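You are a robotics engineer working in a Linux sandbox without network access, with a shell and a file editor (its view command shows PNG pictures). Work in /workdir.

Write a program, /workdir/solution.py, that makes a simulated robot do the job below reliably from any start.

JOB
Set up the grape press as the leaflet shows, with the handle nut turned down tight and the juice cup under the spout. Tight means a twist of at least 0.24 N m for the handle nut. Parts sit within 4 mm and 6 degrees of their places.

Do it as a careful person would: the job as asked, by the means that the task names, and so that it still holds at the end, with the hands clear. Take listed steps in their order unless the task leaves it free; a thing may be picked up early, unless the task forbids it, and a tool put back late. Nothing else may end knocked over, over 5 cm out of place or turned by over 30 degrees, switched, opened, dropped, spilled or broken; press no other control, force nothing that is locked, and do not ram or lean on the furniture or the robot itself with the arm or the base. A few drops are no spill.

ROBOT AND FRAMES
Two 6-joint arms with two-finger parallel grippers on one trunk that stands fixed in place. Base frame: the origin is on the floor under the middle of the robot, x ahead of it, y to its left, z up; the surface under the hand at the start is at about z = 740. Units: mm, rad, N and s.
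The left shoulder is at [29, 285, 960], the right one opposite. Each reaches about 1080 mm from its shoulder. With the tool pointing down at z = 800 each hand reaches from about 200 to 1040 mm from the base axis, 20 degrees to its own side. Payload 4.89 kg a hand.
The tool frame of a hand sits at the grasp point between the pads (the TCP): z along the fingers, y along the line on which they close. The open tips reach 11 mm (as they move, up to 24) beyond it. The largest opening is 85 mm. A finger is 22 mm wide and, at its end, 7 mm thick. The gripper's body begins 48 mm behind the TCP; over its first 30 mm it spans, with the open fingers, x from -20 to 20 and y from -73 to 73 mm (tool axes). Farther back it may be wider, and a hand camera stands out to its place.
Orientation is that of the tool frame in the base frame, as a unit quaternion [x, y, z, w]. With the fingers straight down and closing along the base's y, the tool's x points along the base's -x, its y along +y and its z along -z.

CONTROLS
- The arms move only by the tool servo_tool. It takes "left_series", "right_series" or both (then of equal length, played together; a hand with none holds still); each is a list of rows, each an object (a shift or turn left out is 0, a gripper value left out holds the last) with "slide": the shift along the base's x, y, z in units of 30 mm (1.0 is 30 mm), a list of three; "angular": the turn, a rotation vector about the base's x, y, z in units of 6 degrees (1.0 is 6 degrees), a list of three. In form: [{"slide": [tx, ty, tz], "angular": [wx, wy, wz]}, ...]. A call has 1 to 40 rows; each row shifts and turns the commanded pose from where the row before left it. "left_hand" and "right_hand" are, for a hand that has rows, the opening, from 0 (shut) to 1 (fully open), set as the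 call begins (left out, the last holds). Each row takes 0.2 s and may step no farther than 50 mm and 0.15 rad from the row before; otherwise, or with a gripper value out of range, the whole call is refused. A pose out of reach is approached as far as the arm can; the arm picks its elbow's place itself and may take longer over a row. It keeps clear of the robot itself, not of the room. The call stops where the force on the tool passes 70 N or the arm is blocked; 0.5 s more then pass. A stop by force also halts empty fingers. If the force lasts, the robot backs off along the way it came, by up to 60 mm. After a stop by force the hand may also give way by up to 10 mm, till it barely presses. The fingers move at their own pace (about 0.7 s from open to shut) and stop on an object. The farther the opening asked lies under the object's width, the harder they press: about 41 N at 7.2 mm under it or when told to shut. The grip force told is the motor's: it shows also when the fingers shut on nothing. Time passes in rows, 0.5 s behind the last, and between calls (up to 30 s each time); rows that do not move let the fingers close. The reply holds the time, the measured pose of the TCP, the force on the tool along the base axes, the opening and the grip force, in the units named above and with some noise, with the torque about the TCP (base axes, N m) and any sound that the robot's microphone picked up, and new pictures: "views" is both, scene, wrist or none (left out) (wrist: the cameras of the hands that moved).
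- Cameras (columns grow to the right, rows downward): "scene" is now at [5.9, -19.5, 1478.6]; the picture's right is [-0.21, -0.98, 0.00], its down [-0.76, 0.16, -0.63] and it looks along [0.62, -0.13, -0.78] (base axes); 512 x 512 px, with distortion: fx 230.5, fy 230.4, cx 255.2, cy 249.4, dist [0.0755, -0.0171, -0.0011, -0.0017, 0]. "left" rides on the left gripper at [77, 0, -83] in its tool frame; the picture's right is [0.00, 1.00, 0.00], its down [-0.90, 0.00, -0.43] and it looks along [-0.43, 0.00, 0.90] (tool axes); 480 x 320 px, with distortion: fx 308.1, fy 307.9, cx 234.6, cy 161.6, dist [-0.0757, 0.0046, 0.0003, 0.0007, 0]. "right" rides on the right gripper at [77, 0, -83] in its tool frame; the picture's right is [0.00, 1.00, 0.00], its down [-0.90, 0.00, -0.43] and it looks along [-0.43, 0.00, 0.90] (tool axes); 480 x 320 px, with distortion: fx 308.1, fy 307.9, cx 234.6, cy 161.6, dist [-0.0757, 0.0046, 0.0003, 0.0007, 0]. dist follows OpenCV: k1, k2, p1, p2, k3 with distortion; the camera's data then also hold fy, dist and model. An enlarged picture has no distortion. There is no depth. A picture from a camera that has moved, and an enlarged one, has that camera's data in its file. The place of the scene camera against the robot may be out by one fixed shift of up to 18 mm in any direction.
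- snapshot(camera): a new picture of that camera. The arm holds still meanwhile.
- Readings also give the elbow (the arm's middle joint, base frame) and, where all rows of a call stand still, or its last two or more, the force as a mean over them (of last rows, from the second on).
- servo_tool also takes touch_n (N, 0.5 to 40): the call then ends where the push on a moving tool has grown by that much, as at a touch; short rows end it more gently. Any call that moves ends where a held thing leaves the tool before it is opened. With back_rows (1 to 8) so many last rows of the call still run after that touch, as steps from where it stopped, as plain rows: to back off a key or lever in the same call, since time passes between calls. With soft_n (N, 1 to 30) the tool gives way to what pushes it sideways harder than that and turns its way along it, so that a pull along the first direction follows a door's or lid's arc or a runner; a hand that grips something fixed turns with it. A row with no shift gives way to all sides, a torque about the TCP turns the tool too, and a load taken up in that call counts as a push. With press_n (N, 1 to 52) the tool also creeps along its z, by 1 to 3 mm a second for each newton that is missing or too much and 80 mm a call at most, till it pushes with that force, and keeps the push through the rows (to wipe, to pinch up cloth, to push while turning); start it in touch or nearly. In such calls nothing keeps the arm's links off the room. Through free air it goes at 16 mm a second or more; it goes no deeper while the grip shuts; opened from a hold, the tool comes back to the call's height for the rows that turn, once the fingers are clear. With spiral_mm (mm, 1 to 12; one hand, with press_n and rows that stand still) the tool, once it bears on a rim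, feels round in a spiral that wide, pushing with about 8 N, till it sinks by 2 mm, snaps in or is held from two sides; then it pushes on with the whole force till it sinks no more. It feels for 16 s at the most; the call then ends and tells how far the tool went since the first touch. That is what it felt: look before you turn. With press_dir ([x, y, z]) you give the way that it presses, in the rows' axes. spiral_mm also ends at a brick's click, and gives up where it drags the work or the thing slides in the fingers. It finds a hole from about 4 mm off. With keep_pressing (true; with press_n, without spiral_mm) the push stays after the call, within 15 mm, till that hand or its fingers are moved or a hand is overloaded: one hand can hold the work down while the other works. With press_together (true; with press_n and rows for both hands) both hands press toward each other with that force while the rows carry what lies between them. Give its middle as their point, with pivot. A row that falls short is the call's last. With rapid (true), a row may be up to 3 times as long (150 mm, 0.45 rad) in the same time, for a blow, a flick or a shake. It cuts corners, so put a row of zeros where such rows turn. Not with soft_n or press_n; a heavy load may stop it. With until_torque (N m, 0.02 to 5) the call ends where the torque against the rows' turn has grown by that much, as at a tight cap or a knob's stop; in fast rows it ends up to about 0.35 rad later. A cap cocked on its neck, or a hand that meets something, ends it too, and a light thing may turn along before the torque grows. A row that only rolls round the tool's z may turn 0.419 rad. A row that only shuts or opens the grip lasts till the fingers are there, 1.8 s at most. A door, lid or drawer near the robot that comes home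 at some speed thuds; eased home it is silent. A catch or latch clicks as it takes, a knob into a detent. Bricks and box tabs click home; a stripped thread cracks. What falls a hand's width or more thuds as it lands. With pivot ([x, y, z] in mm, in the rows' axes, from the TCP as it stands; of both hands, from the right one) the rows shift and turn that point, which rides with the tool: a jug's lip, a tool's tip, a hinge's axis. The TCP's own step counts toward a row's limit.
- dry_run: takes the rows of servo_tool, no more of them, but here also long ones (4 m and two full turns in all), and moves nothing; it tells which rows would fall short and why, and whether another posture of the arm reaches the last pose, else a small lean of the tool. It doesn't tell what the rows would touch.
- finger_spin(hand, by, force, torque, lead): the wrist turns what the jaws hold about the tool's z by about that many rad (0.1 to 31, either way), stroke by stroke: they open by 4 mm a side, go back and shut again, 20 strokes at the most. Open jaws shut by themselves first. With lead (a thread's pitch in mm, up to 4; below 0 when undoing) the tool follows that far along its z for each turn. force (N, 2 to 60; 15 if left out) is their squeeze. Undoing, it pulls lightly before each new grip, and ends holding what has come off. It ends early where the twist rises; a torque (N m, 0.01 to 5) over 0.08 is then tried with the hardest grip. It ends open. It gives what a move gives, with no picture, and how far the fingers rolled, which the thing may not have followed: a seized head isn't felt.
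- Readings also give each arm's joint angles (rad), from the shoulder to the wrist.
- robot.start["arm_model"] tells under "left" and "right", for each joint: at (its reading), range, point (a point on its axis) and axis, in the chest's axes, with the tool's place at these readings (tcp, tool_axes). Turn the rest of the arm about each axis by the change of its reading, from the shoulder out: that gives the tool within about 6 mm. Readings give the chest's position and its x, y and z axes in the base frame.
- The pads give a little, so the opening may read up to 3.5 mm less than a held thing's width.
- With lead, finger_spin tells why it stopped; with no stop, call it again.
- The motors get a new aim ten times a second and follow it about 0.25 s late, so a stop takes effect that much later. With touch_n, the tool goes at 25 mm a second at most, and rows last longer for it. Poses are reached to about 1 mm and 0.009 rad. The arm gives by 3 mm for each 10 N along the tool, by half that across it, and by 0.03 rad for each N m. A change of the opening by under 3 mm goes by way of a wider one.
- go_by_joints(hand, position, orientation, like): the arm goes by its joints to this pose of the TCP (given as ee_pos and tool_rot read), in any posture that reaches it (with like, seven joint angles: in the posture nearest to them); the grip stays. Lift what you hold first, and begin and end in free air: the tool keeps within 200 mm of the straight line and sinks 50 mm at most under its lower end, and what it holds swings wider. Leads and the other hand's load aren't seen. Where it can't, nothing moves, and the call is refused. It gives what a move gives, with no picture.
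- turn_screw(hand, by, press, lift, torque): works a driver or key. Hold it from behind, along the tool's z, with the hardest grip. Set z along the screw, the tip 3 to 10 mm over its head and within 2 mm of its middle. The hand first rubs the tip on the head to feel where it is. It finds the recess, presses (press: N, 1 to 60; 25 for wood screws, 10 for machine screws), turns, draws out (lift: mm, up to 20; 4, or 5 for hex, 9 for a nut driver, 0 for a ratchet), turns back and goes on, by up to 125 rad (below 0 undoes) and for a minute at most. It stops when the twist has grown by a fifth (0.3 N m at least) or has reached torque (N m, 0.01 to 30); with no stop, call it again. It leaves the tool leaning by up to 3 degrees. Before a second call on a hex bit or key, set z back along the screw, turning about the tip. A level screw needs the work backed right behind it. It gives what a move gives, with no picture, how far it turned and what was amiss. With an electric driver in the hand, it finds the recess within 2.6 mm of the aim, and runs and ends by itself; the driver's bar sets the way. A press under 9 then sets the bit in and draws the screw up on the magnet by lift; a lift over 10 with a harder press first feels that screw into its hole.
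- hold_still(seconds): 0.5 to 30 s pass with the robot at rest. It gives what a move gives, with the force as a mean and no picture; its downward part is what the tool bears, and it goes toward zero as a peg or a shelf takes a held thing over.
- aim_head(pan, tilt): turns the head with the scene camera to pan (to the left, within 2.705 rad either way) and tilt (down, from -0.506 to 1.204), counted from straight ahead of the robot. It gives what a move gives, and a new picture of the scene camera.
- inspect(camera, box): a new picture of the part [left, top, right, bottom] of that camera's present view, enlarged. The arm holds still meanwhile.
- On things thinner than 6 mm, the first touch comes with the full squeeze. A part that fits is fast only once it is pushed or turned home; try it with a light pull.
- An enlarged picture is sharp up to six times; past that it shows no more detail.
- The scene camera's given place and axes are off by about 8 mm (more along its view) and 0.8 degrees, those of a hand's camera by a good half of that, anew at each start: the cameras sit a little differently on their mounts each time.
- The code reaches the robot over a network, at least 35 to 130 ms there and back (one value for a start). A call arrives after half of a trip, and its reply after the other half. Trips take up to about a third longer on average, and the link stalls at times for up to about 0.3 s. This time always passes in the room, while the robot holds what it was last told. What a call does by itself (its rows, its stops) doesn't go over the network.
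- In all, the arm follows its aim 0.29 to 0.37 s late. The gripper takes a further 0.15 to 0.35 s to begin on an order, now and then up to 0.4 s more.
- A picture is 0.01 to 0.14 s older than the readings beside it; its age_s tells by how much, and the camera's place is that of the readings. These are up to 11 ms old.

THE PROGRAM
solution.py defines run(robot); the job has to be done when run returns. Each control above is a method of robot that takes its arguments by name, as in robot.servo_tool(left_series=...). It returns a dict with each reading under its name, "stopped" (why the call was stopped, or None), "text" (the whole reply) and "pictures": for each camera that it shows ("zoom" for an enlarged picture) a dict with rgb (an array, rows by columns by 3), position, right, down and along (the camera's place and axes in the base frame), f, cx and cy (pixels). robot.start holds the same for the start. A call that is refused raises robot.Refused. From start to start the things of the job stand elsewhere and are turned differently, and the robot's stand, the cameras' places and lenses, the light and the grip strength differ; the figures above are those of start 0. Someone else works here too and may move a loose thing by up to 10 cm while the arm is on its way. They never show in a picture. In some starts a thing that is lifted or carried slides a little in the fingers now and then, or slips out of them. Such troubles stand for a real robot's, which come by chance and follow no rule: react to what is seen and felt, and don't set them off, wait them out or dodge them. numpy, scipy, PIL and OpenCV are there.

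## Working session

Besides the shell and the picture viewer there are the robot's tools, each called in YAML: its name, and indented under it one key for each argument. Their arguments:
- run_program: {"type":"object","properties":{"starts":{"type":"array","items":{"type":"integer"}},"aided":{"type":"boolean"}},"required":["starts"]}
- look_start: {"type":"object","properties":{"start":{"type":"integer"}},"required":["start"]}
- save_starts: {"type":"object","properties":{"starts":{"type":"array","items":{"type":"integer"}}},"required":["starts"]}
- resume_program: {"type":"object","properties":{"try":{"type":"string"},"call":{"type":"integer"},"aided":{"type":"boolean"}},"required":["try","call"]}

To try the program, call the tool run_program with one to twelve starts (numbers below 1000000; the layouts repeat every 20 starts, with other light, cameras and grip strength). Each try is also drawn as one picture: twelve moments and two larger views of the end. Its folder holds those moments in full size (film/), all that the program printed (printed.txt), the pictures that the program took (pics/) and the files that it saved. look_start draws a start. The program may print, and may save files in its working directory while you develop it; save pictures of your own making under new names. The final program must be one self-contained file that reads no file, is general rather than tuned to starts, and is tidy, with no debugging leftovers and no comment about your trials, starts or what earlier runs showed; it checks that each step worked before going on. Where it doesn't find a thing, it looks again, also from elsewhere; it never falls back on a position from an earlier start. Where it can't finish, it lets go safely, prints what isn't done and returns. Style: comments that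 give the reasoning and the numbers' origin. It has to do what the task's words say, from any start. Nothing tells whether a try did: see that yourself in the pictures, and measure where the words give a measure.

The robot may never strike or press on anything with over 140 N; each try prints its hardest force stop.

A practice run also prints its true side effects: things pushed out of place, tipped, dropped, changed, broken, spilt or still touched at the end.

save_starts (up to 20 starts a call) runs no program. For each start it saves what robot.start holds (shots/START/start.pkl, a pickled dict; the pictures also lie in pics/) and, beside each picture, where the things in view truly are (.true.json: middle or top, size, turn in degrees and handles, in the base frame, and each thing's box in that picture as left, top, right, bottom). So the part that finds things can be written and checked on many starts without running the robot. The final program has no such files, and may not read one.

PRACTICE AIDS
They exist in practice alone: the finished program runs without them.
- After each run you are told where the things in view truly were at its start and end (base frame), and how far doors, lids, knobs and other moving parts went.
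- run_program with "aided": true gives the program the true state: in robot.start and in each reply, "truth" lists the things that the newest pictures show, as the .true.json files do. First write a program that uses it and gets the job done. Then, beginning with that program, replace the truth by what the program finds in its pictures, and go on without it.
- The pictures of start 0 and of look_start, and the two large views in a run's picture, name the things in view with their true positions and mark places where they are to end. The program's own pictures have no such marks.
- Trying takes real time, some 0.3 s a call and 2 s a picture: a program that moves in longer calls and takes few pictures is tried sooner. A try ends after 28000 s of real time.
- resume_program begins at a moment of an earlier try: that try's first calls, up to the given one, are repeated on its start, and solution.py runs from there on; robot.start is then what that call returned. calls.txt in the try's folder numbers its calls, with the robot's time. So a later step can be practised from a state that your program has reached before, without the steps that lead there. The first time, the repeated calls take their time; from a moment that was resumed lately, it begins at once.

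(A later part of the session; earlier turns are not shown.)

```bash
cd /workdir && cat src/60_job.py
```

```text
# ---------------------------------------------------------------- the job

# The spindle rises through a part while it is lowered, so the hand leans out of its way, the
# more the deeper the part goes. The offsets put the pads' middle on the part's axis (on the
# hoop's rim) and leave about 2 mm under the finger tips.
GRIPS = {STRAINER: Hold(STRAINER, 24, 43, (9, 0, -30)), PLATE: Hold(PLATE, 26, 41, (9, 0, -54)),
         SPACER: Hold(SPACER, 48, 32, (8, 0, -28)), WASHER: Hold(WASHER, 36, 6, (2, 0, -24.5)),
         NUT: Hold(NUT, 30, 8, (2, 0, -28)), STAVE: Hold(STAVE, 10, 36, (7, 0, -112)),
         HOOP: Hold(HOOP, 18, 36, (7, 61, -32)), CUP: Hold(CUP, 52, 36, (8, 0, -36))}

# Each level is the top of the part below; the nut hangs on the thread 10 mm over its seat.
PLATE_SEAT, SPACER_SEATS, WASHER_SEAT, NUT_SEAT, THREAD = 84, (146, 176), 206, 214, 224
HOOP_SEAT = FLOOR + STAVE_L - 20        # its groove is 20 mm deep
CUP_R = SPOUT_R + 2.5                   # the spout's mouth ends just short of the cup's middle
TIGHT = 0.55                            # N m: the task's 0.24 and six times the reading's noise

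# Rounded edges guide a part in from 1.5 mm off, and each move lands up to 1 mm off by chance:
# so the middle is tried twice, and then these places (ahead, left) round it.
PROBES = [(0, 0), (0, 0), (2, 0), (-2, 0), (0, 1.5), (0, -1.5), (4, 0), (-4, 0)]
TRIES = 10
ROOM = 13                               # of opening round a lying part, which is seen to 3 mm
FLATTEST = (-62, 45)                    # leans at which wrist and camera still clear the table


class Seat:
    """Where a part belongs: at offset from the press's foot.

    It is brought in rise mm higher, and meets what guides it mouth mm over the seat."""

    def __init__(self, kind, offset, mouth, rise, headings=range(0, 360, 10)):
        self.kind, self.offset, self.mouth, self.rise = kind, offset, mouth, rise
        self.headings = headings


def on_spindle(kind, level):
    return Seat(kind, level * UP, TIP - level, TIP + 16 - level)


def socket(angle):
    """A stave comes in over those that stand, where the camera also sees all of it."""
    return Seat(STAVE, SOCKET_R * way(angle) + FLOOR * UP, RING - FLOOR, STAVE_L + 15,
                (angle + 90, angle - 90))


def peering(thing, heading):
    """The tool pose for a last look at a part; a leaning hand stands back, so as not to hide it."""
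    return GRIPS[thing.kind].tool(thing.place + 70 * UP - (thing.kind.radius + 5) * way(heading),
                                  heading)


def pinches(kind):
    """Holds with the pads at their usual place, at each lean that the part's shape allows.

    A stave can also be taken by its narrow sides, and farther from its end."""
    usual = GRIPS[kind]
    sides, depths, most = [(usual.width, 0)], [0], 85
    if kind is STAVE:
        sides, depths, most = sides + [(STAVE_W, 90)], [0, 20, 40], 75
    for (width, spin), depth, lean in product(sides, depths, range(-most, most + 1, 10)):
        # The pads' middle lies 13 mm beyond the TCP.
        offset = usual.offset + depth * UP + 13 * (rot(0, usual.lean) - rot(0, lean)) @ UP
        hold, balls = Hold(kind, width, lean, offset, spin=spin), gripper_balls(width + ROOM)
        pose, solids = hold.tool(np.zeros(3), 0), Sighting(kind, np.zeros(3), spin).solids()
        if all((gaps((balls[:, :3] - back * UP) @ axes(pose).T + pose[:3], solids)
                > balls[:, 3]).all() for back in (0, 15, 30)):
            yield hold


def resting(hold):
    """The hold to aim by when a part is set down: its lowest point counts as its place.

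    Where the tool cannot lie flat enough, the part is left tipped by up to 40 degrees and falls
    onto its base. A stave has to be upright, but its slot holds it high over the table."""
    lean = hold.lean if hold.kind is STAVE else np.clip(hold.lean, *FLATTEST)
    tip = rot(0, lean - hold.lean)
    lowest = ((hold.kind.hull() + hold.offset) @ tip[2]).min()
    return Hold(hold.kind, hold.width, lean, [*(tip @ hold.offset)[:2], lowest], hold.roll)


class Job(Scout):
    def __init__(self, robot):
        super().__init__(robot)
        self.todo = ["strainer", "pressing plate", "staves", "hoop", "spacers", "washer",
                     "handle nut", "cup"]
        self.origin = None      # the part that was last reached for, as it stood
        self.missing = {}       # for each lost part, as it last stood: where to look for it
        self.fresh = False      # whether the last of those is yet to be looked for
        self.shunned = []       # (part, heading, opening) where the hand met something unknown

    # -------------------------------------------------------- picking

    def best_heading(self, hand, grip, place, headings, opening, rise, without=()):
        """Of these headings, the one with most room for the hand, and its merit in mm."""
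        solids, best = self.room.solids(without), (-np.inf, None)
        middle = hand.azimuth(place)
        for heading in middle + wrap(np.array(headings) - middle):
            pose = grip.tool(place, heading)
            if abs(heading - middle) > 135 or not hand.reaches(raised(pose, rise)):
                continue
            balls = hand.balls(pose, opening)
            if self.room.clearance(balls, solids) < -0.5:
                continue
            # Room round the gripper's body and reach to spare count up to a point, and a
            # straight wrist settles the rest.
            body = balls[np.linalg.norm(balls[:, :3] - pose[:3], axis=1) > 45]
            merit = (min(self.room.clearance(body, solids), 25) - abs(heading - middle) / 15
                     + min(hand.spare(raised(pose, rise)), 100) / 5)
            best = max(best, (merit, heading), key=lambda option: option[0])
        return best

    def pick_plan(self, hand, thing):
        """The merit, heading and opening for picking this part; a wide opening forgives more."""
        grip, middle = GRIPS[thing.kind], hand.azimuth(thing.place)
        turns = wrap(thing.yaw + np.arange(0, 360, thing.kind.period or 10) - middle)
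        reached = [one for one in middle + turns if hand.reaches(peering(thing, one))]
        for opening in grip.width + np.array([14, 7] if thing.kind is STAVE else [26, 12, 7]):
            bad = [one for part, one, wide in self.shunned if part is thing and wide <= opening]
            headings = [one for one in reached if all(abs(wrap(one - b)) > 35 for b in bad)]
            merit, heading = self.best_heading(hand, grip, thing.place, headings, opening, 75,
                                               [thing])
            if heading is not None:
                break
        return merit, heading, opening

    def put_plan(self, hand, grip, seat, wider=12):
        """The merit and heading for putting a part in its seat."""
        return self.best_heading(hand, grip, hand.foot + seat.offset, seat.headings,
                                 grip.width + wider, seat.rise)

    def fetch(self, seat):
        """Lifts a part for this seat with the hand that does both ends of the trip best."""
        # Where a lost part cannot be had at once, taking its fellows away first may lay it open.
        if self.missing and not self.waiting(seat.kind):
            self.regain()
        elif self.missing and self.fresh:
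            with suppress(Lost):
                self.regain()
        for thing in self.waiting(seat.kind):
            merits = [min(self.pick_plan(hand, thing)[0],
                          self.put_plan(hand, GRIPS[seat.kind], seat)[0]) + 5 * (hand is self.busy)
                      for hand in self.hands]
            if max(merits) > -np.inf:
                hand = self.hands[np.argmax(merits)]
                self.grasp(hand, thing)
                return hand.must(hand.shift(30 * UP, step=10))
        if not self.shunned:
            raise Lost(f"no hand has room to take the {seat.kind.name} to its place")
        self.shunned = []
        raise Trouble("something was in the way on every side")

    def grasp(self, hand, thing):
        """Measures the part from close by, comes down round it by feel and shuts the fingers."""
        kind, grip = thing.kind, GRIPS[thing.kind]
        _, heading, opening = self.pick_plan(hand, thing)
        if heading is None:
            raise Trouble("the hand has no room round it")
        self.origin = thing
        self.use(hand)
        hand.travel(peering(thing, heading), opening)
        pic = hand.look(thing.hull(5))
        seen = refine(pic, kind, np.r_[thing.place[:2], standing_level(hand, kind)], thing.yaw, 4)
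        seen = refine(pic, kind, seen.place, seen.yaw, 2)
        if seen.quality < 0.3:      # the bare table's grain matches a tenth of the edges
            if kind is STAVE and self.check_rack() > 4:
                raise Trouble("the rack is not where it was seen")
            self.remove(thing)
            self.miss(thing.place)
            raise Trouble("it is not where it was seen")
        thing.place, thing.yaw = seen.place, seen.yaw
        if kind.period:
            heading += wrap(seen.yaw - heading, kind.period)
        goal = grip.tool(seen.place, heading)
        if hand.move(raised(goal, 55), step=20) or hand.move(goal, step=5, touch_n=6):
            self.shunned.append((thing, heading, opening))
            raise Trouble(f"the hand met something {hand.pose()[2] - goal[2]:.0f} mm over it")
        hand.settle(goal, grip.point())
        self.remove(thing)
        self.shut(hand, grip, seen.place, np.eye(3), opening)

    def shut(self, hand, grip, place, R, opening):
        """Shuts the fingers on a part that has this place and these axes."""
        width = hand.grip(0)
        if not -PAD_GIVE < width - grip.width < 2:
            self.miss(place)
            hand.grip(opening)
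            raise Trouble(f"the fingers shut to {width:.0f} mm, not to {grip.width} mm")
        hand.hold = grip.seen_at(hand.pose(), place, R)
        hand.hold.offset[1], hand.hold.roll = grip.offset[1], 0.0       # the pads centre it

    def release(self, hand, wider=12):
        hold, hand.hold = hand.hold, None
        hand.grip(hold.width + wider)

    # -------------------------------------------------------- parts that get away

    def miss(self, near):
        self.missing[self.origin], self.fresh = near, True

    def left_at(self, place):
        """Notes that the part has left the fingers there."""
        if self.origin.kind is STAVE and apart(place, self.origin.place) < 15:
            # It has likely gone into its slot; the next reach for it will tell.
            self.missing.pop(self.origin, None)
            self.add(self.origin)
        else:
            self.miss(place)

    def rest_plan(self, hand, hold):
        """The merit, heading and seat for putting the part back where it last stood."""
        origin, seat = self.origin, Seat(hold.kind, self.origin.place - hand.foot, 0, 25)
        if hold.kind is STAVE:
            seat = Seat(STAVE, seat.offset, RACK_TOP - RACK_FLOOR, 25,
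                        origin.yaw + hold.spin + np.array([0, 180]))
        elif hold.kind.period:
            seat.headings = origin.yaw + np.array([0, 180])
        return *self.put_plan(hand, resting(hold), seat, 6), seat

    def set_down(self, hand):
        """Puts the held part back where it last stood, or else down where it is."""
        _, heading, seat = self.rest_plan(hand, hand.hold)
        home = False
        if heading is not None:
            with suppress(Trouble):
                hand.travel(resting(hand.hold).tool(self.origin.place + seat.rise * UP, heading))
                home = seat.mouth and self.lower(hand, seat, heading) < 4
        if not home:
            hand.shift((self.room.foot[2] - hand.pose()[2]) * UP, step=4, touch_n=8)
        self.left_at(hand.hold.part(hand.pose())[0])
        self.release(hand, 6 if seat.mouth else 16)
        hand.shift(35 * UP, step=10)

    def pinch_plans(self, hand, kind, place, R):
        """Ways to take a lying part so that it can be stood up.

        Each is a merit, the hold, the part's frame for it, and the tool's way in."""
        frames, solids = [(place, R)], self.room.solids()
        if kind in EITHER_END_UP:
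            frames.append((place + kind.height * R[:, 2], R @ rot(0, 0, 180)))
        for hold in pinches(kind):
            merit = self.rest_plan(hand, hold)[0] - abs(hold.lean - np.clip(hold.lean, *FLATTEST))
            for (place, R), turn in product(frames, range(0, 360, kind.period or 15)):
                frame = R @ rot(turn - hold.spin)
                tool = frame @ rot(0, hold.lean)
                if merit == -np.inf or tilt(tool) > 60:
                    continue
                pose = hand.pose_of(place - frame @ hold.offset, tool @ DOWN)
                # What lies flat is taken by the fingers' corners, just off the table.
                balls = hand.balls(pose, hold.width)
                lift = max(0, hand.foot[2] + 2.5 - balls[balls[:, 3] == 1, 2].min())
                pose = raised(pose, lift)
                back = np.r_[pose[:3] + 70 * tool[:, 2], pose[3:]]
                path = [raised(back, 100), back, pose]
                if not all(hand.reaches(one, 15) for one in path):
                    continue
                room = [self.room.clearance(hand.balls(one, hold.width + ROOM), solids)
                        for one in steps(path, 15, 90)]
                if min(room) > 0:
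                    yield (merit + min(room[-4], 25) - lift - tilt(tool) / 3
                           - abs(pose[3] - hand.azimuth(pose)) / 15, hold, (place, R), path)

    def stand_up(self, seer, place, R):
        """Takes a part that does not stand as it should, and puts it back where it last stood."""
        plans = [(*plan, hand) for hand in self.hands for plan in
                 self.pinch_plans(hand, self.origin.kind, place + hand.foot - seer.foot, R)]
        if not plans:
            raise Lost(f"no hand can take the {self.origin.kind.name} as it lies")
        _, hold, frame, (over, back, goal), hand = max(plans, key=lambda plan: plan[0])
        self.use(hand)
        hand.travel(over, hold.width + ROOM)
        self.miss(place)
        if hand.move(back, goal, step=5, touch_n=6):
            raise Trouble("the hand met something on its way to where it lies")
        hand.settle(goal)
        self.shut(hand, hold, *frame, hold.width + ROOM)
        # Going out the way it came also draws the part from under the pan.
        hand.move(raised(goal, 8), raised(back, 8), step=5, touch_n=15)
        self.set_down(hand)

    def regain(self):
        """Looks for the part that was lost last, and makes it a waiting part again."""
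        self.origin, near = list(self.missing.items())[-1]
        kind, self.fresh = self.origin.kind, False
        hand, place, R = self.search(kind, near)
        # The search is good to 3 degrees and 3 mm. A stave stands firm only in its slot.
        if (tilt(R) > 5 or abs(place[2] - standing_level(hand, kind)) > 4
                or kind is STAVE and apart(place, self.origin.place) > 10):
            self.stand_up(hand, place, R)
            raise Trouble(f"it lay at {np.round(place)}, tipped by {tilt(R):.0f} degrees")
        del self.missing[self.origin]
        self.add(Sighting(kind, np.r_[place[:2], standing_level(hand, kind)], bearing(R[:, 0])))

    # -------------------------------------------------------- fitting

    def check_hold(self, hand):
        """Measures the part in the fingers, and gives the share of its edges that show."""
        hold, pose = hand.hold, hand.pose()
        seen, turned, share = locate_held(hand.look(), hold.kind, *GRIPS[hold.kind].part(pose),
                                          pose[:3])
        place, R = hold.part(pose)
        # Changes under 2 mm and 2 degrees are no more than the fit's own error.
        if share > SURE_ENLARGED and (np.linalg.norm(seen - place) > 2 or tilt(R.T @ turned) > 2):
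            hand.hold = hold.seen_at(pose, seen, turned)
        return share

    def lower(self, hand, seat, heading):
        """Brings the held part into its seat by feel, and gives its height over the seat."""
        hold, place, over = hand.hold, hand.foot + seat.offset, seat.mouth + 4

        def height():
            return hold.part(hand.pose())[0][2] - place[2]

        # Dragging a part over a rim would turn it in the fingers, so it is lifted in between.
        for ahead, left in PROBES:
            goal = hold.tool(place + rot(heading) @ (ahead, left, over), heading)
            if not hand.move(goal, step=5, touch_n=8):
                hand.settle(goal, hold.point())
                hand.shift((seat.mouth - 13 - over) * UP, step=2.5, touch_n=10)
            if height() < seat.mouth - 10:
                break
            hand.shift(5 * UP)
            over = height()
        else:
            raise Trouble(f"it bears on something {over - 5:.0f} mm over its seat")
        # The arm gives by 3 mm for 10 N, so aiming 5 mm too deep presses the part home.
        for _ in range(3):
            hand.shift(-(height() + 5) * UP, step=4, touch_n=12)
            if height() < 3:
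                break
        return height()

    def put(self, hand, seat):
        _, heading = self.put_plan(hand, hand.hold, seat)
        if heading is not None:
            hand.travel(hand.hold.tool(hand.foot + seat.offset + seat.rise * UP, heading))
        # A stave that does not show well is still tried, as feeling for a socket does no harm.
        if heading is None or self.check_hold(hand) < 0.35 and seat.kind is not STAVE:
            self.set_down(hand)
            raise Trouble("it sits askew in the fingers")
        height = self.lower(hand, seat, heading)
        if seat.kind is HOOP:
            # Its far side can rest on a stave while the near side is home.
            self.check_hold(hand)
            place, R = hand.hold.part(hand.pose())
            height = place[2] - hand.foot[2] - HOOP_SEAT
            if tilt(R) > 4:
                raise Trouble(f"it lies {tilt(R):.0f} degrees askew on the staves")
        # A part that is on the spindle falls the last bit by itself.
        if not -8 < height < (4 if seat.kind in (STAVE, HOOP) else 10):
            raise Trouble(f"it stops {height:.0f} mm over its seat")
        self.release(hand)
        self.room.things.append(Sighting(seat.kind, self.room.foot + seat.offset, heading))
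        hand.shift(32 * UP, step=10)

    def sight(self, hand, kind, offset, slant=35):
        """Looks for a part at this offset from the press's foot, from up to three sides."""
        place = hand.foot + offset
        for turn in (0, 40, -40):
            self.view(hand, place + kind.height * UP, 300, turn, slant)
            seen = self.look_closely(hand, Sighting(kind, place, 0))
            if seen and seen.quality > POSSIBLE:
                return seen
        return None

    def recover(self, seat, start_over):
        """Frees the hand after trouble. Tells whether the part has fallen into its seat."""
        hand = self.busy
        hold, hand.hold = hand.hold, None
        width = hand.grip(0) if hold else 0
        place = hold.part(hand.pose())[0] if hold else None
        hand.shift(30 * UP, step=5, touch_n=15)
        if width > 3:
            start_over |= width < hold.width - PAD_GIVE
            hand.hold, hold.width = hold, width
            if start_over:
                self.set_down(hand)
        elif hold:
            if apart(place, hand.foot + seat.offset) < 15:
                seen = self.sight(hand, seat.kind, seat.offset)
                if seen and apart(seen.place, hand.foot + seat.offset) < 3:
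                    self.room.things.append(seen)
                    return True
            self.left_at(place)
        return False

    def install(self, seat, put=None):
        """Fetches a part and fits it, and tries again where a check fails."""
        for attempt in range(TRIES):
            try:
                if not self.busy.hold:
                    self.fetch(seat)
                return (put or self.put)(self.busy, seat)
            except Lost:
                raise
            except Trouble as trouble:
                print(f"{seat.kind.name}: {trouble}")
            with suppress(Trouble):
                if self.recover(seat, start_over=attempt % 3 == 2):
                    return None
        raise Trouble(f"{TRIES} tries with the {seat.kind.name} failed")

    # -------------------------------------------------------- the nut and the cup

    def screw_down(self, hand, yaw):
        """Turns the nut by half turns till it holds the twist; gives the twist that was read."""
        # The grip takes in the hub at any height on the thread; the open tips clear the handle.
        low, high = (hand.foot + (NUT_SEAT + dz) * UP for dz in (29, 60))
        middle = hand.azimuth(hand.foot)
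        # Over a far press the arm is at full stretch, so it draws back a little as it rises.
        high = hand.drawn_in(np.r_[high, middle, 0, 0])[:3]
        # The thread's 10 mm at a pitch of 1.5 are 14 half turns.
        for stroke in range(24):
            # A stroke ends 70 degrees past the wrist's middle, which leaves 80 for tightening.
            heading = middle + 60 + wrap(yaw - middle - 60, 180)
            goal = np.r_[low, heading, 0, 0]
            if stroke:
                hand.must(hand.move(np.r_[high, yaw, 0, 0], np.r_[high, heading, 0, 0]))
            else:
                hand.travel(np.r_[high, heading, 0, 0], 52)
            hand.must(hand.move(goal, step=5, touch_n=8))
            hand.settle(goal)
            if not -PAD_GIVE < hand.grip(0) - GRIPS[NUT].width < 2:
                raise Trouble(f"the fingers shut to {hand.read('width'):.0f} mm on its hub")
            rows = int(np.ceil((heading - middle + 70) / 15))
            turn = (np.zeros(3), (middle - 70 - heading) / rows * UP)
            # Quick rows stop late, so they only go till the twist begins to rise.
            if hand.servo([turn] * rows + [STILL], press_n=4, until_torque=0.15):
                # Should the hub slip, the handle comes to bear on a finger after 30 degrees.
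                for _ in range(20):
                    hand.must(hand.servo([(np.zeros(3), -2 * UP)] * 2 + [STILL] * 3))
                    if hand.read("ft_torque")[2] > TIGHT:
                        return hand.read("ft_torque")[2]
            yaw = hand.pose()[3]
            hand.grip(52)
        raise Trouble("it turns without getting tight")

    def tighten(self):
        hand, nut = self.nearest_hand(self.room.foot), self.room.things[-1]
        for _ in range(3):
            try:
                seen = self.sight(hand, NUT, (NUT_SEAT + THREAD) / 2 * UP, 20)
                if not seen:
                    raise Trouble("it does not show on the spindle")
                nut.yaw = seen.yaw
                try:
                    twist = self.screw_down(hand, nut.yaw)
                finally:
                    nut.yaw = hand.pose()[3]
                    hand.grip(52)
                    hand.move(hand.drawn_in(raised(hand.pose(), 30)), step=10)
                # Seen at 45 degrees, a nut that is too high seems as far off the spindle.
                seen = self.sight(hand, NUT, NUT_SEAT * UP, 45)
                if not seen or apart(seen.place, hand.foot) > 3.5:
                    raise Trouble("it does not show down on the washer")
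                nut.place, nut.yaw = seen.place, seen.yaw
                return print(f"The handle nut holds {twist:.2f} N m.")
            except Trouble as trouble:
                print(f"handle nut: {trouble}")
        raise Trouble("the handle nut could not be tightened")

    def slide_cup(self, hand, place):
        """Takes the cup from where it stands to that place, 3 mm over the table."""
        heading, out = hand.pose()[3], way(hand.pose()[3] + 180)
        hand.shift(-22 * UP, step=2, touch_n=5)
        # Where the cup touches, it stands on the table, however far it has slid in the fingers.
        place = np.r_[place[:2], hand.hold.part(hand.pose())[0][2] + 4]
        hand.shift(4 * UP)
        goal = hand.hold.tool(place, heading)
        if hand.move(goal, step=4, touch_n=5):
            hand.shift(45 * out, step=5)
            raise Trouble("it met something on its way under the spout")
        hand.settle(goal, hand.hold.point())
        hand.shift(-10 * UP, step=2, touch_n=5)
        self.release(hand, 18)
        hand.shift(35 * out, step=10)
        hand.shift(40 * UP)

    def put_cup(self, hand, seat):
        """The spout hangs 10 mm over the cup's rim, so the cup comes in from the front."""
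        _, heading = self.put_plan(hand, hand.hold, seat)
        if heading is None:
            raise Trouble("the hand has no room under the spout")
        place = hand.foot + seat.offset
        hand.travel(hand.hold.tool(place + 45 * way(self.room.spout) + 14 * UP, heading))
        for _ in range(4):
            self.slide_cup(hand, place)
            cup = Sighting(CUP, place, 0)
            self.add(cup)
            seen = self.sight(hand, CUP, seat.offset)
            if not seen:
                self.remove(cup)
                self.miss(place)
                raise Trouble("it does not show under the spout")
            # The picture is good to 1 mm, so 2.5 keeps within the task's 4.
            if apart(seen.place, place) < 2.5:
                return
            print(f"juice cup: it stands {apart(seen.place, place):.1f} mm off")
            cup.place = seen.place
            self.grasp(hand, cup)
        self.release(hand, 18)
        raise Trouble("it does not stay in its place")

    # -------------------------------------------------------- the leaflet's steps

    def work(self):
        self.find_press()
        self.survey([STRAINER, PLATE, RACK, HOOP, SPACER, SPACER, WASHER, NUT, CUP])
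        stave_hand = self.find_staves()
        # The sockets that the hand by the rack finds hardest come first, while there is room.
        sockets = sorted((socket(self.room.spout + a) for a in range(18, 360, 36)),
                         key=lambda seat: self.put_plan(stave_hand, GRIPS[STAVE], seat)[0])
        for seats in ([on_spindle(STRAINER, FLOOR)], [on_spindle(PLATE, PLATE_SEAT)], sockets,
                      [Seat(HOOP, HOOP_SEAT * UP, 20, TIP + 16 - HOOP_SEAT)],
                      [on_spindle(SPACER, level) for level in SPACER_SEATS],
                      [on_spindle(WASHER, WASHER_SEAT)]):
            for seat in seats:
                self.install(seat)
            self.todo.pop(0)
        self.install(on_spindle(NUT, THREAD))
        self.tighten()
        self.todo.pop(0)
        self.install(Seat(CUP, CUP_R * way(self.room.spout), 0, 60, [self.room.spout + 180]),
                     self.put_cup)
        self.todo.pop(0)

    def leave(self):
        """Sets down whatever is still held and takes the hand away."""
        hand = self.busy
        if hand and hand.hold:
            self.set_down(hand)
        if hand:
            self.park(hand)
```

```bash
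cd /workdir && cat src/10_geom.py src/35_room.py src/40_arm.py src/70_run.py
```

```text
"""Sets up the grape press in the leaflet's order.

Order: strainer, pressing plate, ten staves, hoop, two spacers, washer, handle nut, cup.
Lengths are mm and angles degrees. A tool pose is (x, y, z, heading, lean, roll): with all
angles 0 the fingers point down and close along y, and a lean swings them toward the heading.
The sizes of the parts and of the gripper were triangulated from hand camera pictures.
"""
from contextlib import suppress
from itertools import cycle, product

import cv2
import numpy as np
from scipy.optimize import least_squares
from scipy.spatial.transform import Rotation

TABLE = 740.0                           # the task's figure; the press's fit refines it
FLOOR, RING, TIP = 60.0, 80.0, 240.0    # pan floor, socket ring and spindle tip over the table
SOCKET_R, RING_IN, RING_OUT, PAN_R = 59.0, 49.8, 71.0, 94.0
SPOUT_R = 123.0                         # the spout's mouth from the spindle
STAVE_W, STAVE_T, STAVE_L = 25.6, 9.6, 110.0
RACK_FLOOR, RACK_TOP = 6.0, 22.0
RACK_SLOTS = [(x, y) for x in (-80, -40, 0, 40, 80) for y in (-26, 26)]

CAMERA = np.array([77.0, 0.0, -83.0])   # nominal place of a hand camera in the tool frame
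CAMERA_TILT = 25.5                      # it looks this much toward the fingers
DOWN = np.diag([-1.0, 1.0, -1.0])
UP = np.array([0.0, 0.0, 1.0])


class Trouble(Exception):
    """A step did not work; the text says what was seen or felt."""


class Lost(Trouble):
    """A part cannot be had as things stand, so trying again is of no use."""


def rot(yaw=0.0, lean=0.0, roll=0.0):
    return Rotation.from_euler("ZYX", [yaw, -lean, roll], degrees=True).as_matrix()


def axes(pose):
    return rot(*pose[3:]) @ DOWN


def angles(R):
    yaw, pitch, roll = Rotation.from_matrix(R @ DOWN).as_euler("ZYX", degrees=True)
    return np.array([yaw, -pitch, roll])


def way(yaw):
    """The level unit vector with this heading."""
    return np.array([np.cos(np.radians(yaw)), np.sin(np.radians(yaw)), 0.0])


def bearing(v):
    return float(np.degrees(np.arctan2(v[1], v[0])))


def wrap(angle, period=360.0):
    return (angle + period / 2) % period - period / 2


def unit(v):
    return v / np.linalg.norm(v, axis=-1, keepdims=True)


def apart(a, b):
    """Level distance."""
    return float(np.hypot(a[0] - b[0], a[1] - b[1]))


def tilt(R):
    """How far these axes' z is from upright."""
    return float(np.degrees(np.arccos(min(1.0, R[2, 2]))))


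def raised(pose, dz):
    return np.r_[pose[:2], pose[2] + dz, pose[3:]]


# ---------------------------------------------------------------- the room

def tip_reach(opening):
    """How far the finger tips stand beyond the TCP: they swing on links 57 mm long."""
    return np.sqrt(57.1 ** 2 - (opening / 2 - 4.9) ** 2) - 33


def gripper_balls(opening):
    """Balls (x, y, z, radius) in the tool frame that fill the gripper and its camera."""
    half, tip = opening / 2, tip_reach(opening)
    swing = np.radians(41.2) - np.arcsin((half - 4.9) / 57.1)
    heel, joint = (half + 8, tip - 43), (half + 25.8, tip - 50)
    elbow = (30.6 + 31.8 * np.cos(swing - 0.13), -83 + 31.8 * np.sin(swing - 0.13))
    balls = [(10, half + y, tip - z, 1) for y in (1, 6) for z in (1, 12, 24, 36)]
    for a, b, x, radius in ((heel, joint, 5, 6.5), (joint, elbow, 7.5, 6.5),
                            (heel, (12.7, -76.6), 14, 6)):
        balls += [(x, y, z, radius) for y, z in np.linspace(a, b, 4)]
    balls += [(10, 8, -59, 11), (10, 22, -59, 11), (15, 22, -82, 16)]
    balls = np.vstack([np.array(balls) * (sx, sy, 1, 1) for sx in (1, -1) for sy in (1, -1)])
    body = [(0, 0, z, 41) for z in (-115, -145, -175, -205)]
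    cable_box = [(-53, y, z, 3) for y in (-14, -5, 5, 14) for z in (-86, -115)]
    return np.vstack([balls, body, cable_box, [(84, 0, -97, 19), (58, 0, -110, 14)]])


def solid(place, radius, bottom, top, bore=0.0, yaw=0.0, half=(0.0, 0.0)):
    """An upright box of these half sizes, widened by radius; heights count from place."""
    return [*place[:2], np.radians(yaw), *half, radius, bore, place[2] + bottom, place[2] + top]


def gaps(points, solids):
    """How far each point is from the nearest of the solids."""
    x, y, yaw, half_x, half_y, radius, bore, bottom, top = np.reshape(solids, (-1, 9)).T
    dx, dy, z = points[..., :1] - x, points[..., 1:2] - y, points[..., 2:3]
    along, across = dx * np.cos(yaw) + dy * np.sin(yaw), dy * np.cos(yaw) - dx * np.sin(yaw)
    out = np.hypot(np.maximum(np.abs(along) - half_x, 0), np.maximum(np.abs(across) - half_y, 0))
    beside, over = np.maximum(out - radius, bore - out), np.maximum(z - top, bottom - z)
    return np.hypot(np.maximum(beside, 0), np.maximum(over, 0)).min(-1, initial=np.inf)


class Room:
    """Where the press and the parts stand, and what has been fitted so far."""

    def __init__(self, ring):
        self.foot = np.r_[ring[:2], ring[2] - RING]     # the table under the spindle
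        self.spout = 180.0                              # its bearing from the spindle
        self.things = []                                # every standing part that no hand holds

    def press(self):
        """The solids of the pan, its floor, the spindle, the spout and the three legs."""
        foot, spout = self.foot, self.spout
        return [solid(foot, PAN_R + 2, 45, RING, RING_IN), solid(foot, RING_IN, 45, FLOOR),
                solid(foot, 6, FLOOR, TIP),
                solid(foot + 105 * way(spout), 6, 52, 68, 0, spout, (16, 0)),
                *(solid(foot + 100 * way(spout + a), 19, 0, 60) for a in (60, 180, 300))]

    def solids(self, without=()):
        return np.array(self.press() + [one for thing in self.things if thing not in without
                                        for one in thing.solids()])

    def clearance(self, balls, solids):
        """The least gap between the balls and the solids, the table and the leaflet."""
        high = balls[:, 2] - self.foot[2]
        # The leaflet's foot is 180 to 200 mm behind the spindle, and it leans back by over 1 in 5.
        leaflet = 165 + 0.2 * high + (balls[:, :3] - self.foot) @ way(self.spout)
        return float((np.min([gaps(balls, solids), high, leaflet], 0) - balls[:, 3]).min())

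    def stray_patches(self, pic, kind, target):
        """The middles of patches of the kind's colour and size that nothing known accounts for."""
        top, z = Map(pic, target, 330, 4.0), self.foot[2] + 25
        patch = top.level(pic.colour(kind.colour), z)[0] > 0.5
        alike = [one for thing in self.things for one in thing.solids()
                 if thing.kind.colour == kind.colour and thing.kind is not RACK]
        points = np.c_[top.xy[patch], np.full(patch.sum(), z)]
        rays = points + np.arange(-25, 220, 8)[:, None, None] * (pic.p - points) / (pic.p[2] - z)
        patch[patch] = gaps(rays, alike + self.press() * (kind.colour == "red")).min(0) > 4
        count, labels = cv2.connectedComponents(patch.astype(np.uint8))
        # A smaller patch is a fringe or a print; a larger one is the floor or furniture.
        return [np.r_[top.xy[labels == i].mean(0), z] for i in range(1, count)
                if 250 < (labels == i).sum() * top.cell ** 2 < 10 * kind.size ** 2]
# ---------------------------------------------------------------- the arms

STILL = (np.zeros(3), np.zeros(3))
PAD_GIVE = 4.5      # a held thing may read 3.5 mm too narrow, and its size is known to 1 mm
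CAMERA_AXES = rot(0, CAMERA_TILT) @ rot(90)


class Hold:
    """How a part sits in a hand. It is upright when the tool has this lean and roll; then its
    own frame lies at offset (ahead, left, up) from the TCP, turned by spin from the heading."""

    def __init__(self, kind, width, lean, offset, roll=0.0, spin=0.0):
        self.kind, self.width, self.lean, self.roll, self.spin = kind, width, lean, roll, spin
        self.offset = np.array(offset, float)

    def seen_at(self, pose, place, R):
        """The hold in which the part has this place and these axes at this tool pose."""
        to_hand = rot(*pose[3:]).T
        x, y, z = to_hand @ R[:, 2]
        lean, roll = np.degrees([np.arcsin(x), np.arctan2(y, z)])
        offset = rot(0, lean, roll) @ to_hand @ (place - pose[:3])
        return Hold(self.kind, self.width, lean, offset, roll, self.spin)

    def tool(self, place, heading):
        """The tool pose that has the part upright at this place."""
        return np.r_[place - rot(heading) @ self.offset, heading, self.lean, self.roll]

    def part(self, pose):
        """The part's place and axes at this tool pose."""
        R = rot(*pose[3:]) @ rot(0, self.lean, self.roll).T
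        return pose[:3] + R @ self.offset, R @ rot(self.spin)

    def point(self):
        """The part's place in the tool frame."""
        return (rot(0, self.lean, self.roll) @ DOWN).T @ self.offset


class Hand:
    """One arm: its pose, its reach, its moves and its camera."""

    # The left shoulder's place and the links' lengths, from robot.start["arm_model"].
    SHOULDER = (60.0, 420.0, 960.0)
    UPPER, FORE, OFFSET, WRIST, TOOL = 425.0, 392.0, 127.0, 100.0, 242.0

    def __init__(self, link, name):
        self.link, self.name = link, name
        self.side = 1 if name == "left" else -1
        self.mount, self.cast = np.zeros(6), None
        self.room = self.foot = self.hold = None    # foot: the room's, as this hand measures it
        self.bias = np.zeros(3)                     # what the position reading lacks

    def read(self, what):
        return self.link.reply[f"{self.name}_{what}"]

    def pose(self):
        R = Rotation.from_quat(self.read("tool_rot")).as_matrix()
        return self.pose_of(self.read("ee_pos") + self.bias, R)

    def pose_of(self, tcp, R):
        pose, middle = np.r_[tcp, angles(R)], self.azimuth(tcp)
        pose[3] = middle + wrap(pose[3] - middle)       # the wrist cannot pass the far side
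        return pose

    def align(self, views):
        """Takes out the millimetre by which the position reading is off, given (pose, picture)s.

        The camera's given place is that much off the reading in any pose, and by its own place
        on the hand, which differs from robot to robot and turns with the tool."""
        terms = np.vstack([np.c_[np.eye(3), axes(pose)] for pose, _ in views])
        offsets = np.concatenate([pic.given_p - pose[:3] for pose, pic in views])
        self.bias += np.linalg.lstsq(terms, offsets, rcond=None)[0][:3]

    def shoulder(self):
        return np.array(self.SHOULDER) * (1, self.side, 1)

    def azimuth(self, point):
        """The heading of the arm's plane when the wrist is over that point."""
        out = point[:3] - self.shoulder()
        return bearing(out) + self.side * np.degrees(
            np.arcsin(min(1.0, self.OFFSET / np.hypot(*out[:2]))))

    def links(self, pose):
        """The reach to spare at this pose, and points along the wrist and the forearm."""
        z = axes(pose)[:, 2]
        wrist = pose[:3] - self.TOOL * z
        ahead = way(self.azimuth(wrist))
        across = np.cross(UP, ahead)
        knuckle = wrist - self.WRIST * unit(np.cross(z, across))
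        end = knuckle + self.side * self.OFFSET * across
        span = np.linalg.norm(end - self.shoulder())
        bend = np.arccos(np.clip((self.FORE ** 2 + span ** 2 - self.UPPER ** 2)
                                 / (2 * self.FORE * span), -1, 1))
        back = unit(self.shoulder() - end)
        forearm = np.cos(bend) * back + np.sin(bend) * np.cross(across, back)
        points = [wrist, knuckle, (knuckle + end) / 2, end, end + 90 * forearm, end + 180 * forearm]
        return self.UPPER + self.FORE - span, np.array(points)

    def spare(self, pose):
        return self.links(pose)[0]

    def balls(self, pose, opening):
        """Balls that fill the gripper and the wrist (58 mm round its axes) at this pose."""
        tool, arm = gripper_balls(opening), self.links(pose)[1]
        return np.vstack([np.c_[tool[:, :3] @ axes(pose).T + pose[:3], tool[:, 3]],
                          np.c_[arm, np.full(len(arm), 58.0)]])

    def margin(self, pose):
        """How far the arm is from full stretch, or from its fold (158 degrees at the elbow)."""
        spare = self.spare(pose)
        return min(spare, 655 - spare)

    def reaches(self, pose, margin=6.0):
        # The last joint turns 175 degrees either way from the arm's plane.
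        return self.margin(pose) > margin and abs(pose[3] - self.azimuth(pose)) < 160

    def drawn_in(self, pose):
        """The pose, up to 20 mm nearer to the shoulder if the arm would be at full stretch."""
        pull = np.clip(1.1 * (8 - self.spare(pose)), 0, 20)
        return np.r_[pose[:3] - pull * way(self.azimuth(pose)), pose[3:]]

    def travel(self, goal, opening=None):
        """Goes to the goal by the shortest route that is in reach and keeps clear of the room."""
        start, room, hold = self.pose(), self.room, self.hold
        width = hold.width if hold else max(self.read("width"), opening or 0)
        solids, hull = room.solids(), hold.kind.hull() if hold else None
        margin = min(6.0, self.margin(start) - 2)

        def gap(pose, headroom=0.0):
            if not self.reaches(pose, margin):
                return -np.inf
            balls = self.balls(pose, width)
            if hold:
                place, R = hold.part(pose)
                balls = np.vstack([balls, np.c_[hull @ R.T + place, np.zeros(len(hull))]])
            lowest = (balls[:, 2] - balls[:, 3]).min() - room.foot[2]
            return min(room.clearance(balls, solids), lowest - headroom)

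        # Level legs keep 12 mm off what is known and 80 mm over the table, for what is not;
        # upright legs may stay as close as their ends are.
        headroom = 68.0 if apart(start, goal) > 60 else 0.0
        close = [min(gap(end) - 1, 5.0) for end in (start, goal)]
        routes = [[start, start, goal, goal]]
        for z in np.r_[start[2], goal[2], np.arange(min(start[2], goal[2]) + 25, TABLE + 480, 25)]:
            up, over = (self.drawn_in(raised(end, z - end[2])) for end in (start, goal))
            routes.append([start, up, over, goal])
            routes += [[start, up, np.r_[(room.foot + 150 * way(a))[:2], z, turned], over, goal]
                       for a in range(0, 360, 45) for turned in (goal[3:], (start + goal)[3:] / 2)]
        routes.sort(key=lambda route: np.linalg.norm(np.diff(route, axis=0)[:, :3], axis=1).sum())
        for route in routes:
            if (all(gap(pose, headroom) > 12 for pose in route[1:-1])
                    and all(gap(pose, headroom) > 12 for pose in steps(route[1:-1], 15, 6))
                    and all(gap(pose) > least for leg, least in zip((route[:2], route[-2:]), close)
                            for pose in steps(leg, 10, 6))):
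                return self.must(self.move(*route[1:], step=30 if hold else 45, opening=opening))
        raise Trouble(f"the {self.name} arm has no clear way to {np.round(goal[:3])}")

    def servo(self, rows, opening=None, **options):
        """Plays rows of (shift in mm, turn in degrees); gives why it stopped, or None."""
        series = [{"slide": [float(v) / 30 for v in shift], "angular": [float(v) / 6 for v in turn]}
                  for shift, turn in rows]
        if opening is not None:
            options[f"{self.name}_hand"] = float(np.clip(opening / 85, 0, 1))
        for i in range(0, len(series), 40):
            reply = self.link.call("servo_tool", **{f"{self.name}_series": series[i:i + 40]},
                                   **options)
            if self.hold and self.read("width") < self.hold.width - PAD_GIVE:
                raise Trouble("the fingers have closed on less than they held")
            if reply["stopped"]:
                return reply["stopped"]
        return None

    def move(self, *poses, step=40.0, **options):
        """Goes through the poses on straight lines; gives why it did not get there, or None."""
        rows = []
        for leg in zip([self.pose(), *poses], poses):
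            path = steps(leg, step, 7.0)
            if np.abs(leg[1] - leg[0]).max() > 0.01:
                # The arm lags by a row and a half; a still row keeps it from cutting the corner.
                rows += [(b[:3] - a[:3], turn_between(a, b)) for a, b in zip(path, path[1:])]
                rows.append(STILL)
        stopped, now = self.servo(rows + [STILL], **options), self.pose()
        # An arm at a joint's limit ends the call without a word; 10 mm is far over its error.
        if not stopped and np.linalg.norm(now[:3] - poses[-1][:3]) > 10:
            return f"it fell short of {np.round(poses[-1][:3])}"
        return stopped

    def settle(self, goal, point=np.zeros(3), within=0.5):
        """Corrects the pose till that point of the tool is where the goal has it.

        A move lands about 1 mm and half a degree off, so smaller turns are not worth making."""
        for _ in range(5):
            now = self.pose()
            turn = turn_between(now, goal)
            miss = goal[:3] + axes(goal) @ point - now[:3] - axes(now) @ point
            if np.linalg.norm(turn) > 0.8:
                self.move(goal)
            elif np.hypot(*miss[:2]) > within or abs(miss[2]) > 2 * within:
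                self.servo([(0.8 * miss, np.zeros(3)), STILL])
            else:
                return

    def shift(self, by, step=20.0, **options):
        count = max(1, int(np.ceil(np.linalg.norm(by) / step)))
        return self.servo([(np.asarray(by) / count, np.zeros(3))] * count + [STILL], **options)

    def must(self, stopped):
        if stopped:
            raise Trouble(f"the {self.name} arm was stopped: {stopped}")

    def look(self, points=None):
        """A picture; with points, enlarged on the part of the view that holds them."""
        pose, box = self.pose(), None
        if points is not None:
            view = dict(self.link.start["pictures"][self.name],
                        position=pose[:3] + axes(pose) @ CAMERA)
            view["right"], view["down"], view["along"] = (axes(pose) @ CAMERA_AXES).T
            box = zoom_box(Picture(view, self.mount), points)
        pic = Picture(self.link.picture(self.name, box), self.mount, self.cast)
        pic.balls = self.balls(pose, self.read("width"))
        return pic

    def grip(self, opening):
        """Sets the opening; the fingers take up to 1.4 s to start and to get there."""
        self.servo([STILL] * 4, opening=opening)
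        return self.read("width")


def turn_between(a, b):
    return Rotation.from_matrix(axes(b) @ axes(a).T).as_rotvec(degrees=True)


def steps(poses, length, angle):
    """The poses with more put between them, at most that length and angle apart."""
    path = [poses[0]]
    for a, b in zip(poses, poses[1:]):
        count = int(np.ceil(max(np.linalg.norm(b[:3] - a[:3]) / length,
                                np.linalg.norm(b[3:] - a[3:]) / angle, 1)))
        path += [a + (b - a) * (i + 1) / count for i in range(count)]
    return path


def zoom_box(pic, points):
    """The box with the picture's shape round these points; None if it would hardly enlarge."""
    size = np.array(pic.rgb.shape[1::-1], float)
    uv = np.clip(pic.project(points), 0, size)
    share = max(((uv.max(0) - uv.min(0) + 8) / size).max(), 1 / 5)
    if share > 0.85:
        return None
    corner = np.clip((uv.max(0) + uv.min(0) - share * size) / 2, 0, size * (1 - share))
    return [int(v) for v in (*corner, *(corner + share * size))]


def view_pose(target, distance, heading, slant):
    """The tool pose whose camera looks at the target, slant degrees off the vertical."""
    pose = np.array([0, 0, 0, heading, slant - CAMERA_TILT, 0.0])
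    R = axes(pose)
    pose[:3] = target - distance * (R @ CAMERA_AXES)[:, 2] - R @ CAMERA
    return pose


class Link:
    """The robot, with its newest readings."""

    def __init__(self, robot):
        self.robot, self.start, self.reply = robot, robot.start, robot.start

    def call(self, control, **arguments):
        try:
            reply = getattr(self.robot, control)(**arguments)
        except self.robot.Refused as refusal:
            raise Trouble(f"{control} was refused: {refusal}") from refusal
        if "left_ee_pos" in reply:
            self.reply = reply
        return reply

    def picture(self, camera, box=None):
        if box is None:
            return self.call("snapshot", camera=camera)["pictures"][camera]
        return self.call("inspect", camera=camera, box=box)["pictures"]["zoom"]




def run(robot):
    job = Job(robot)
    try:
        job.work()
        print("The press is set up.")
    except Trouble as trouble:
        print(f"Stopped: {trouble}. Not done: {', '.join(job.todo)}.")
    try:
        job.leave()
    except Trouble as trouble:
        print(f"The hand could not be taken away: {trouble}.")
```

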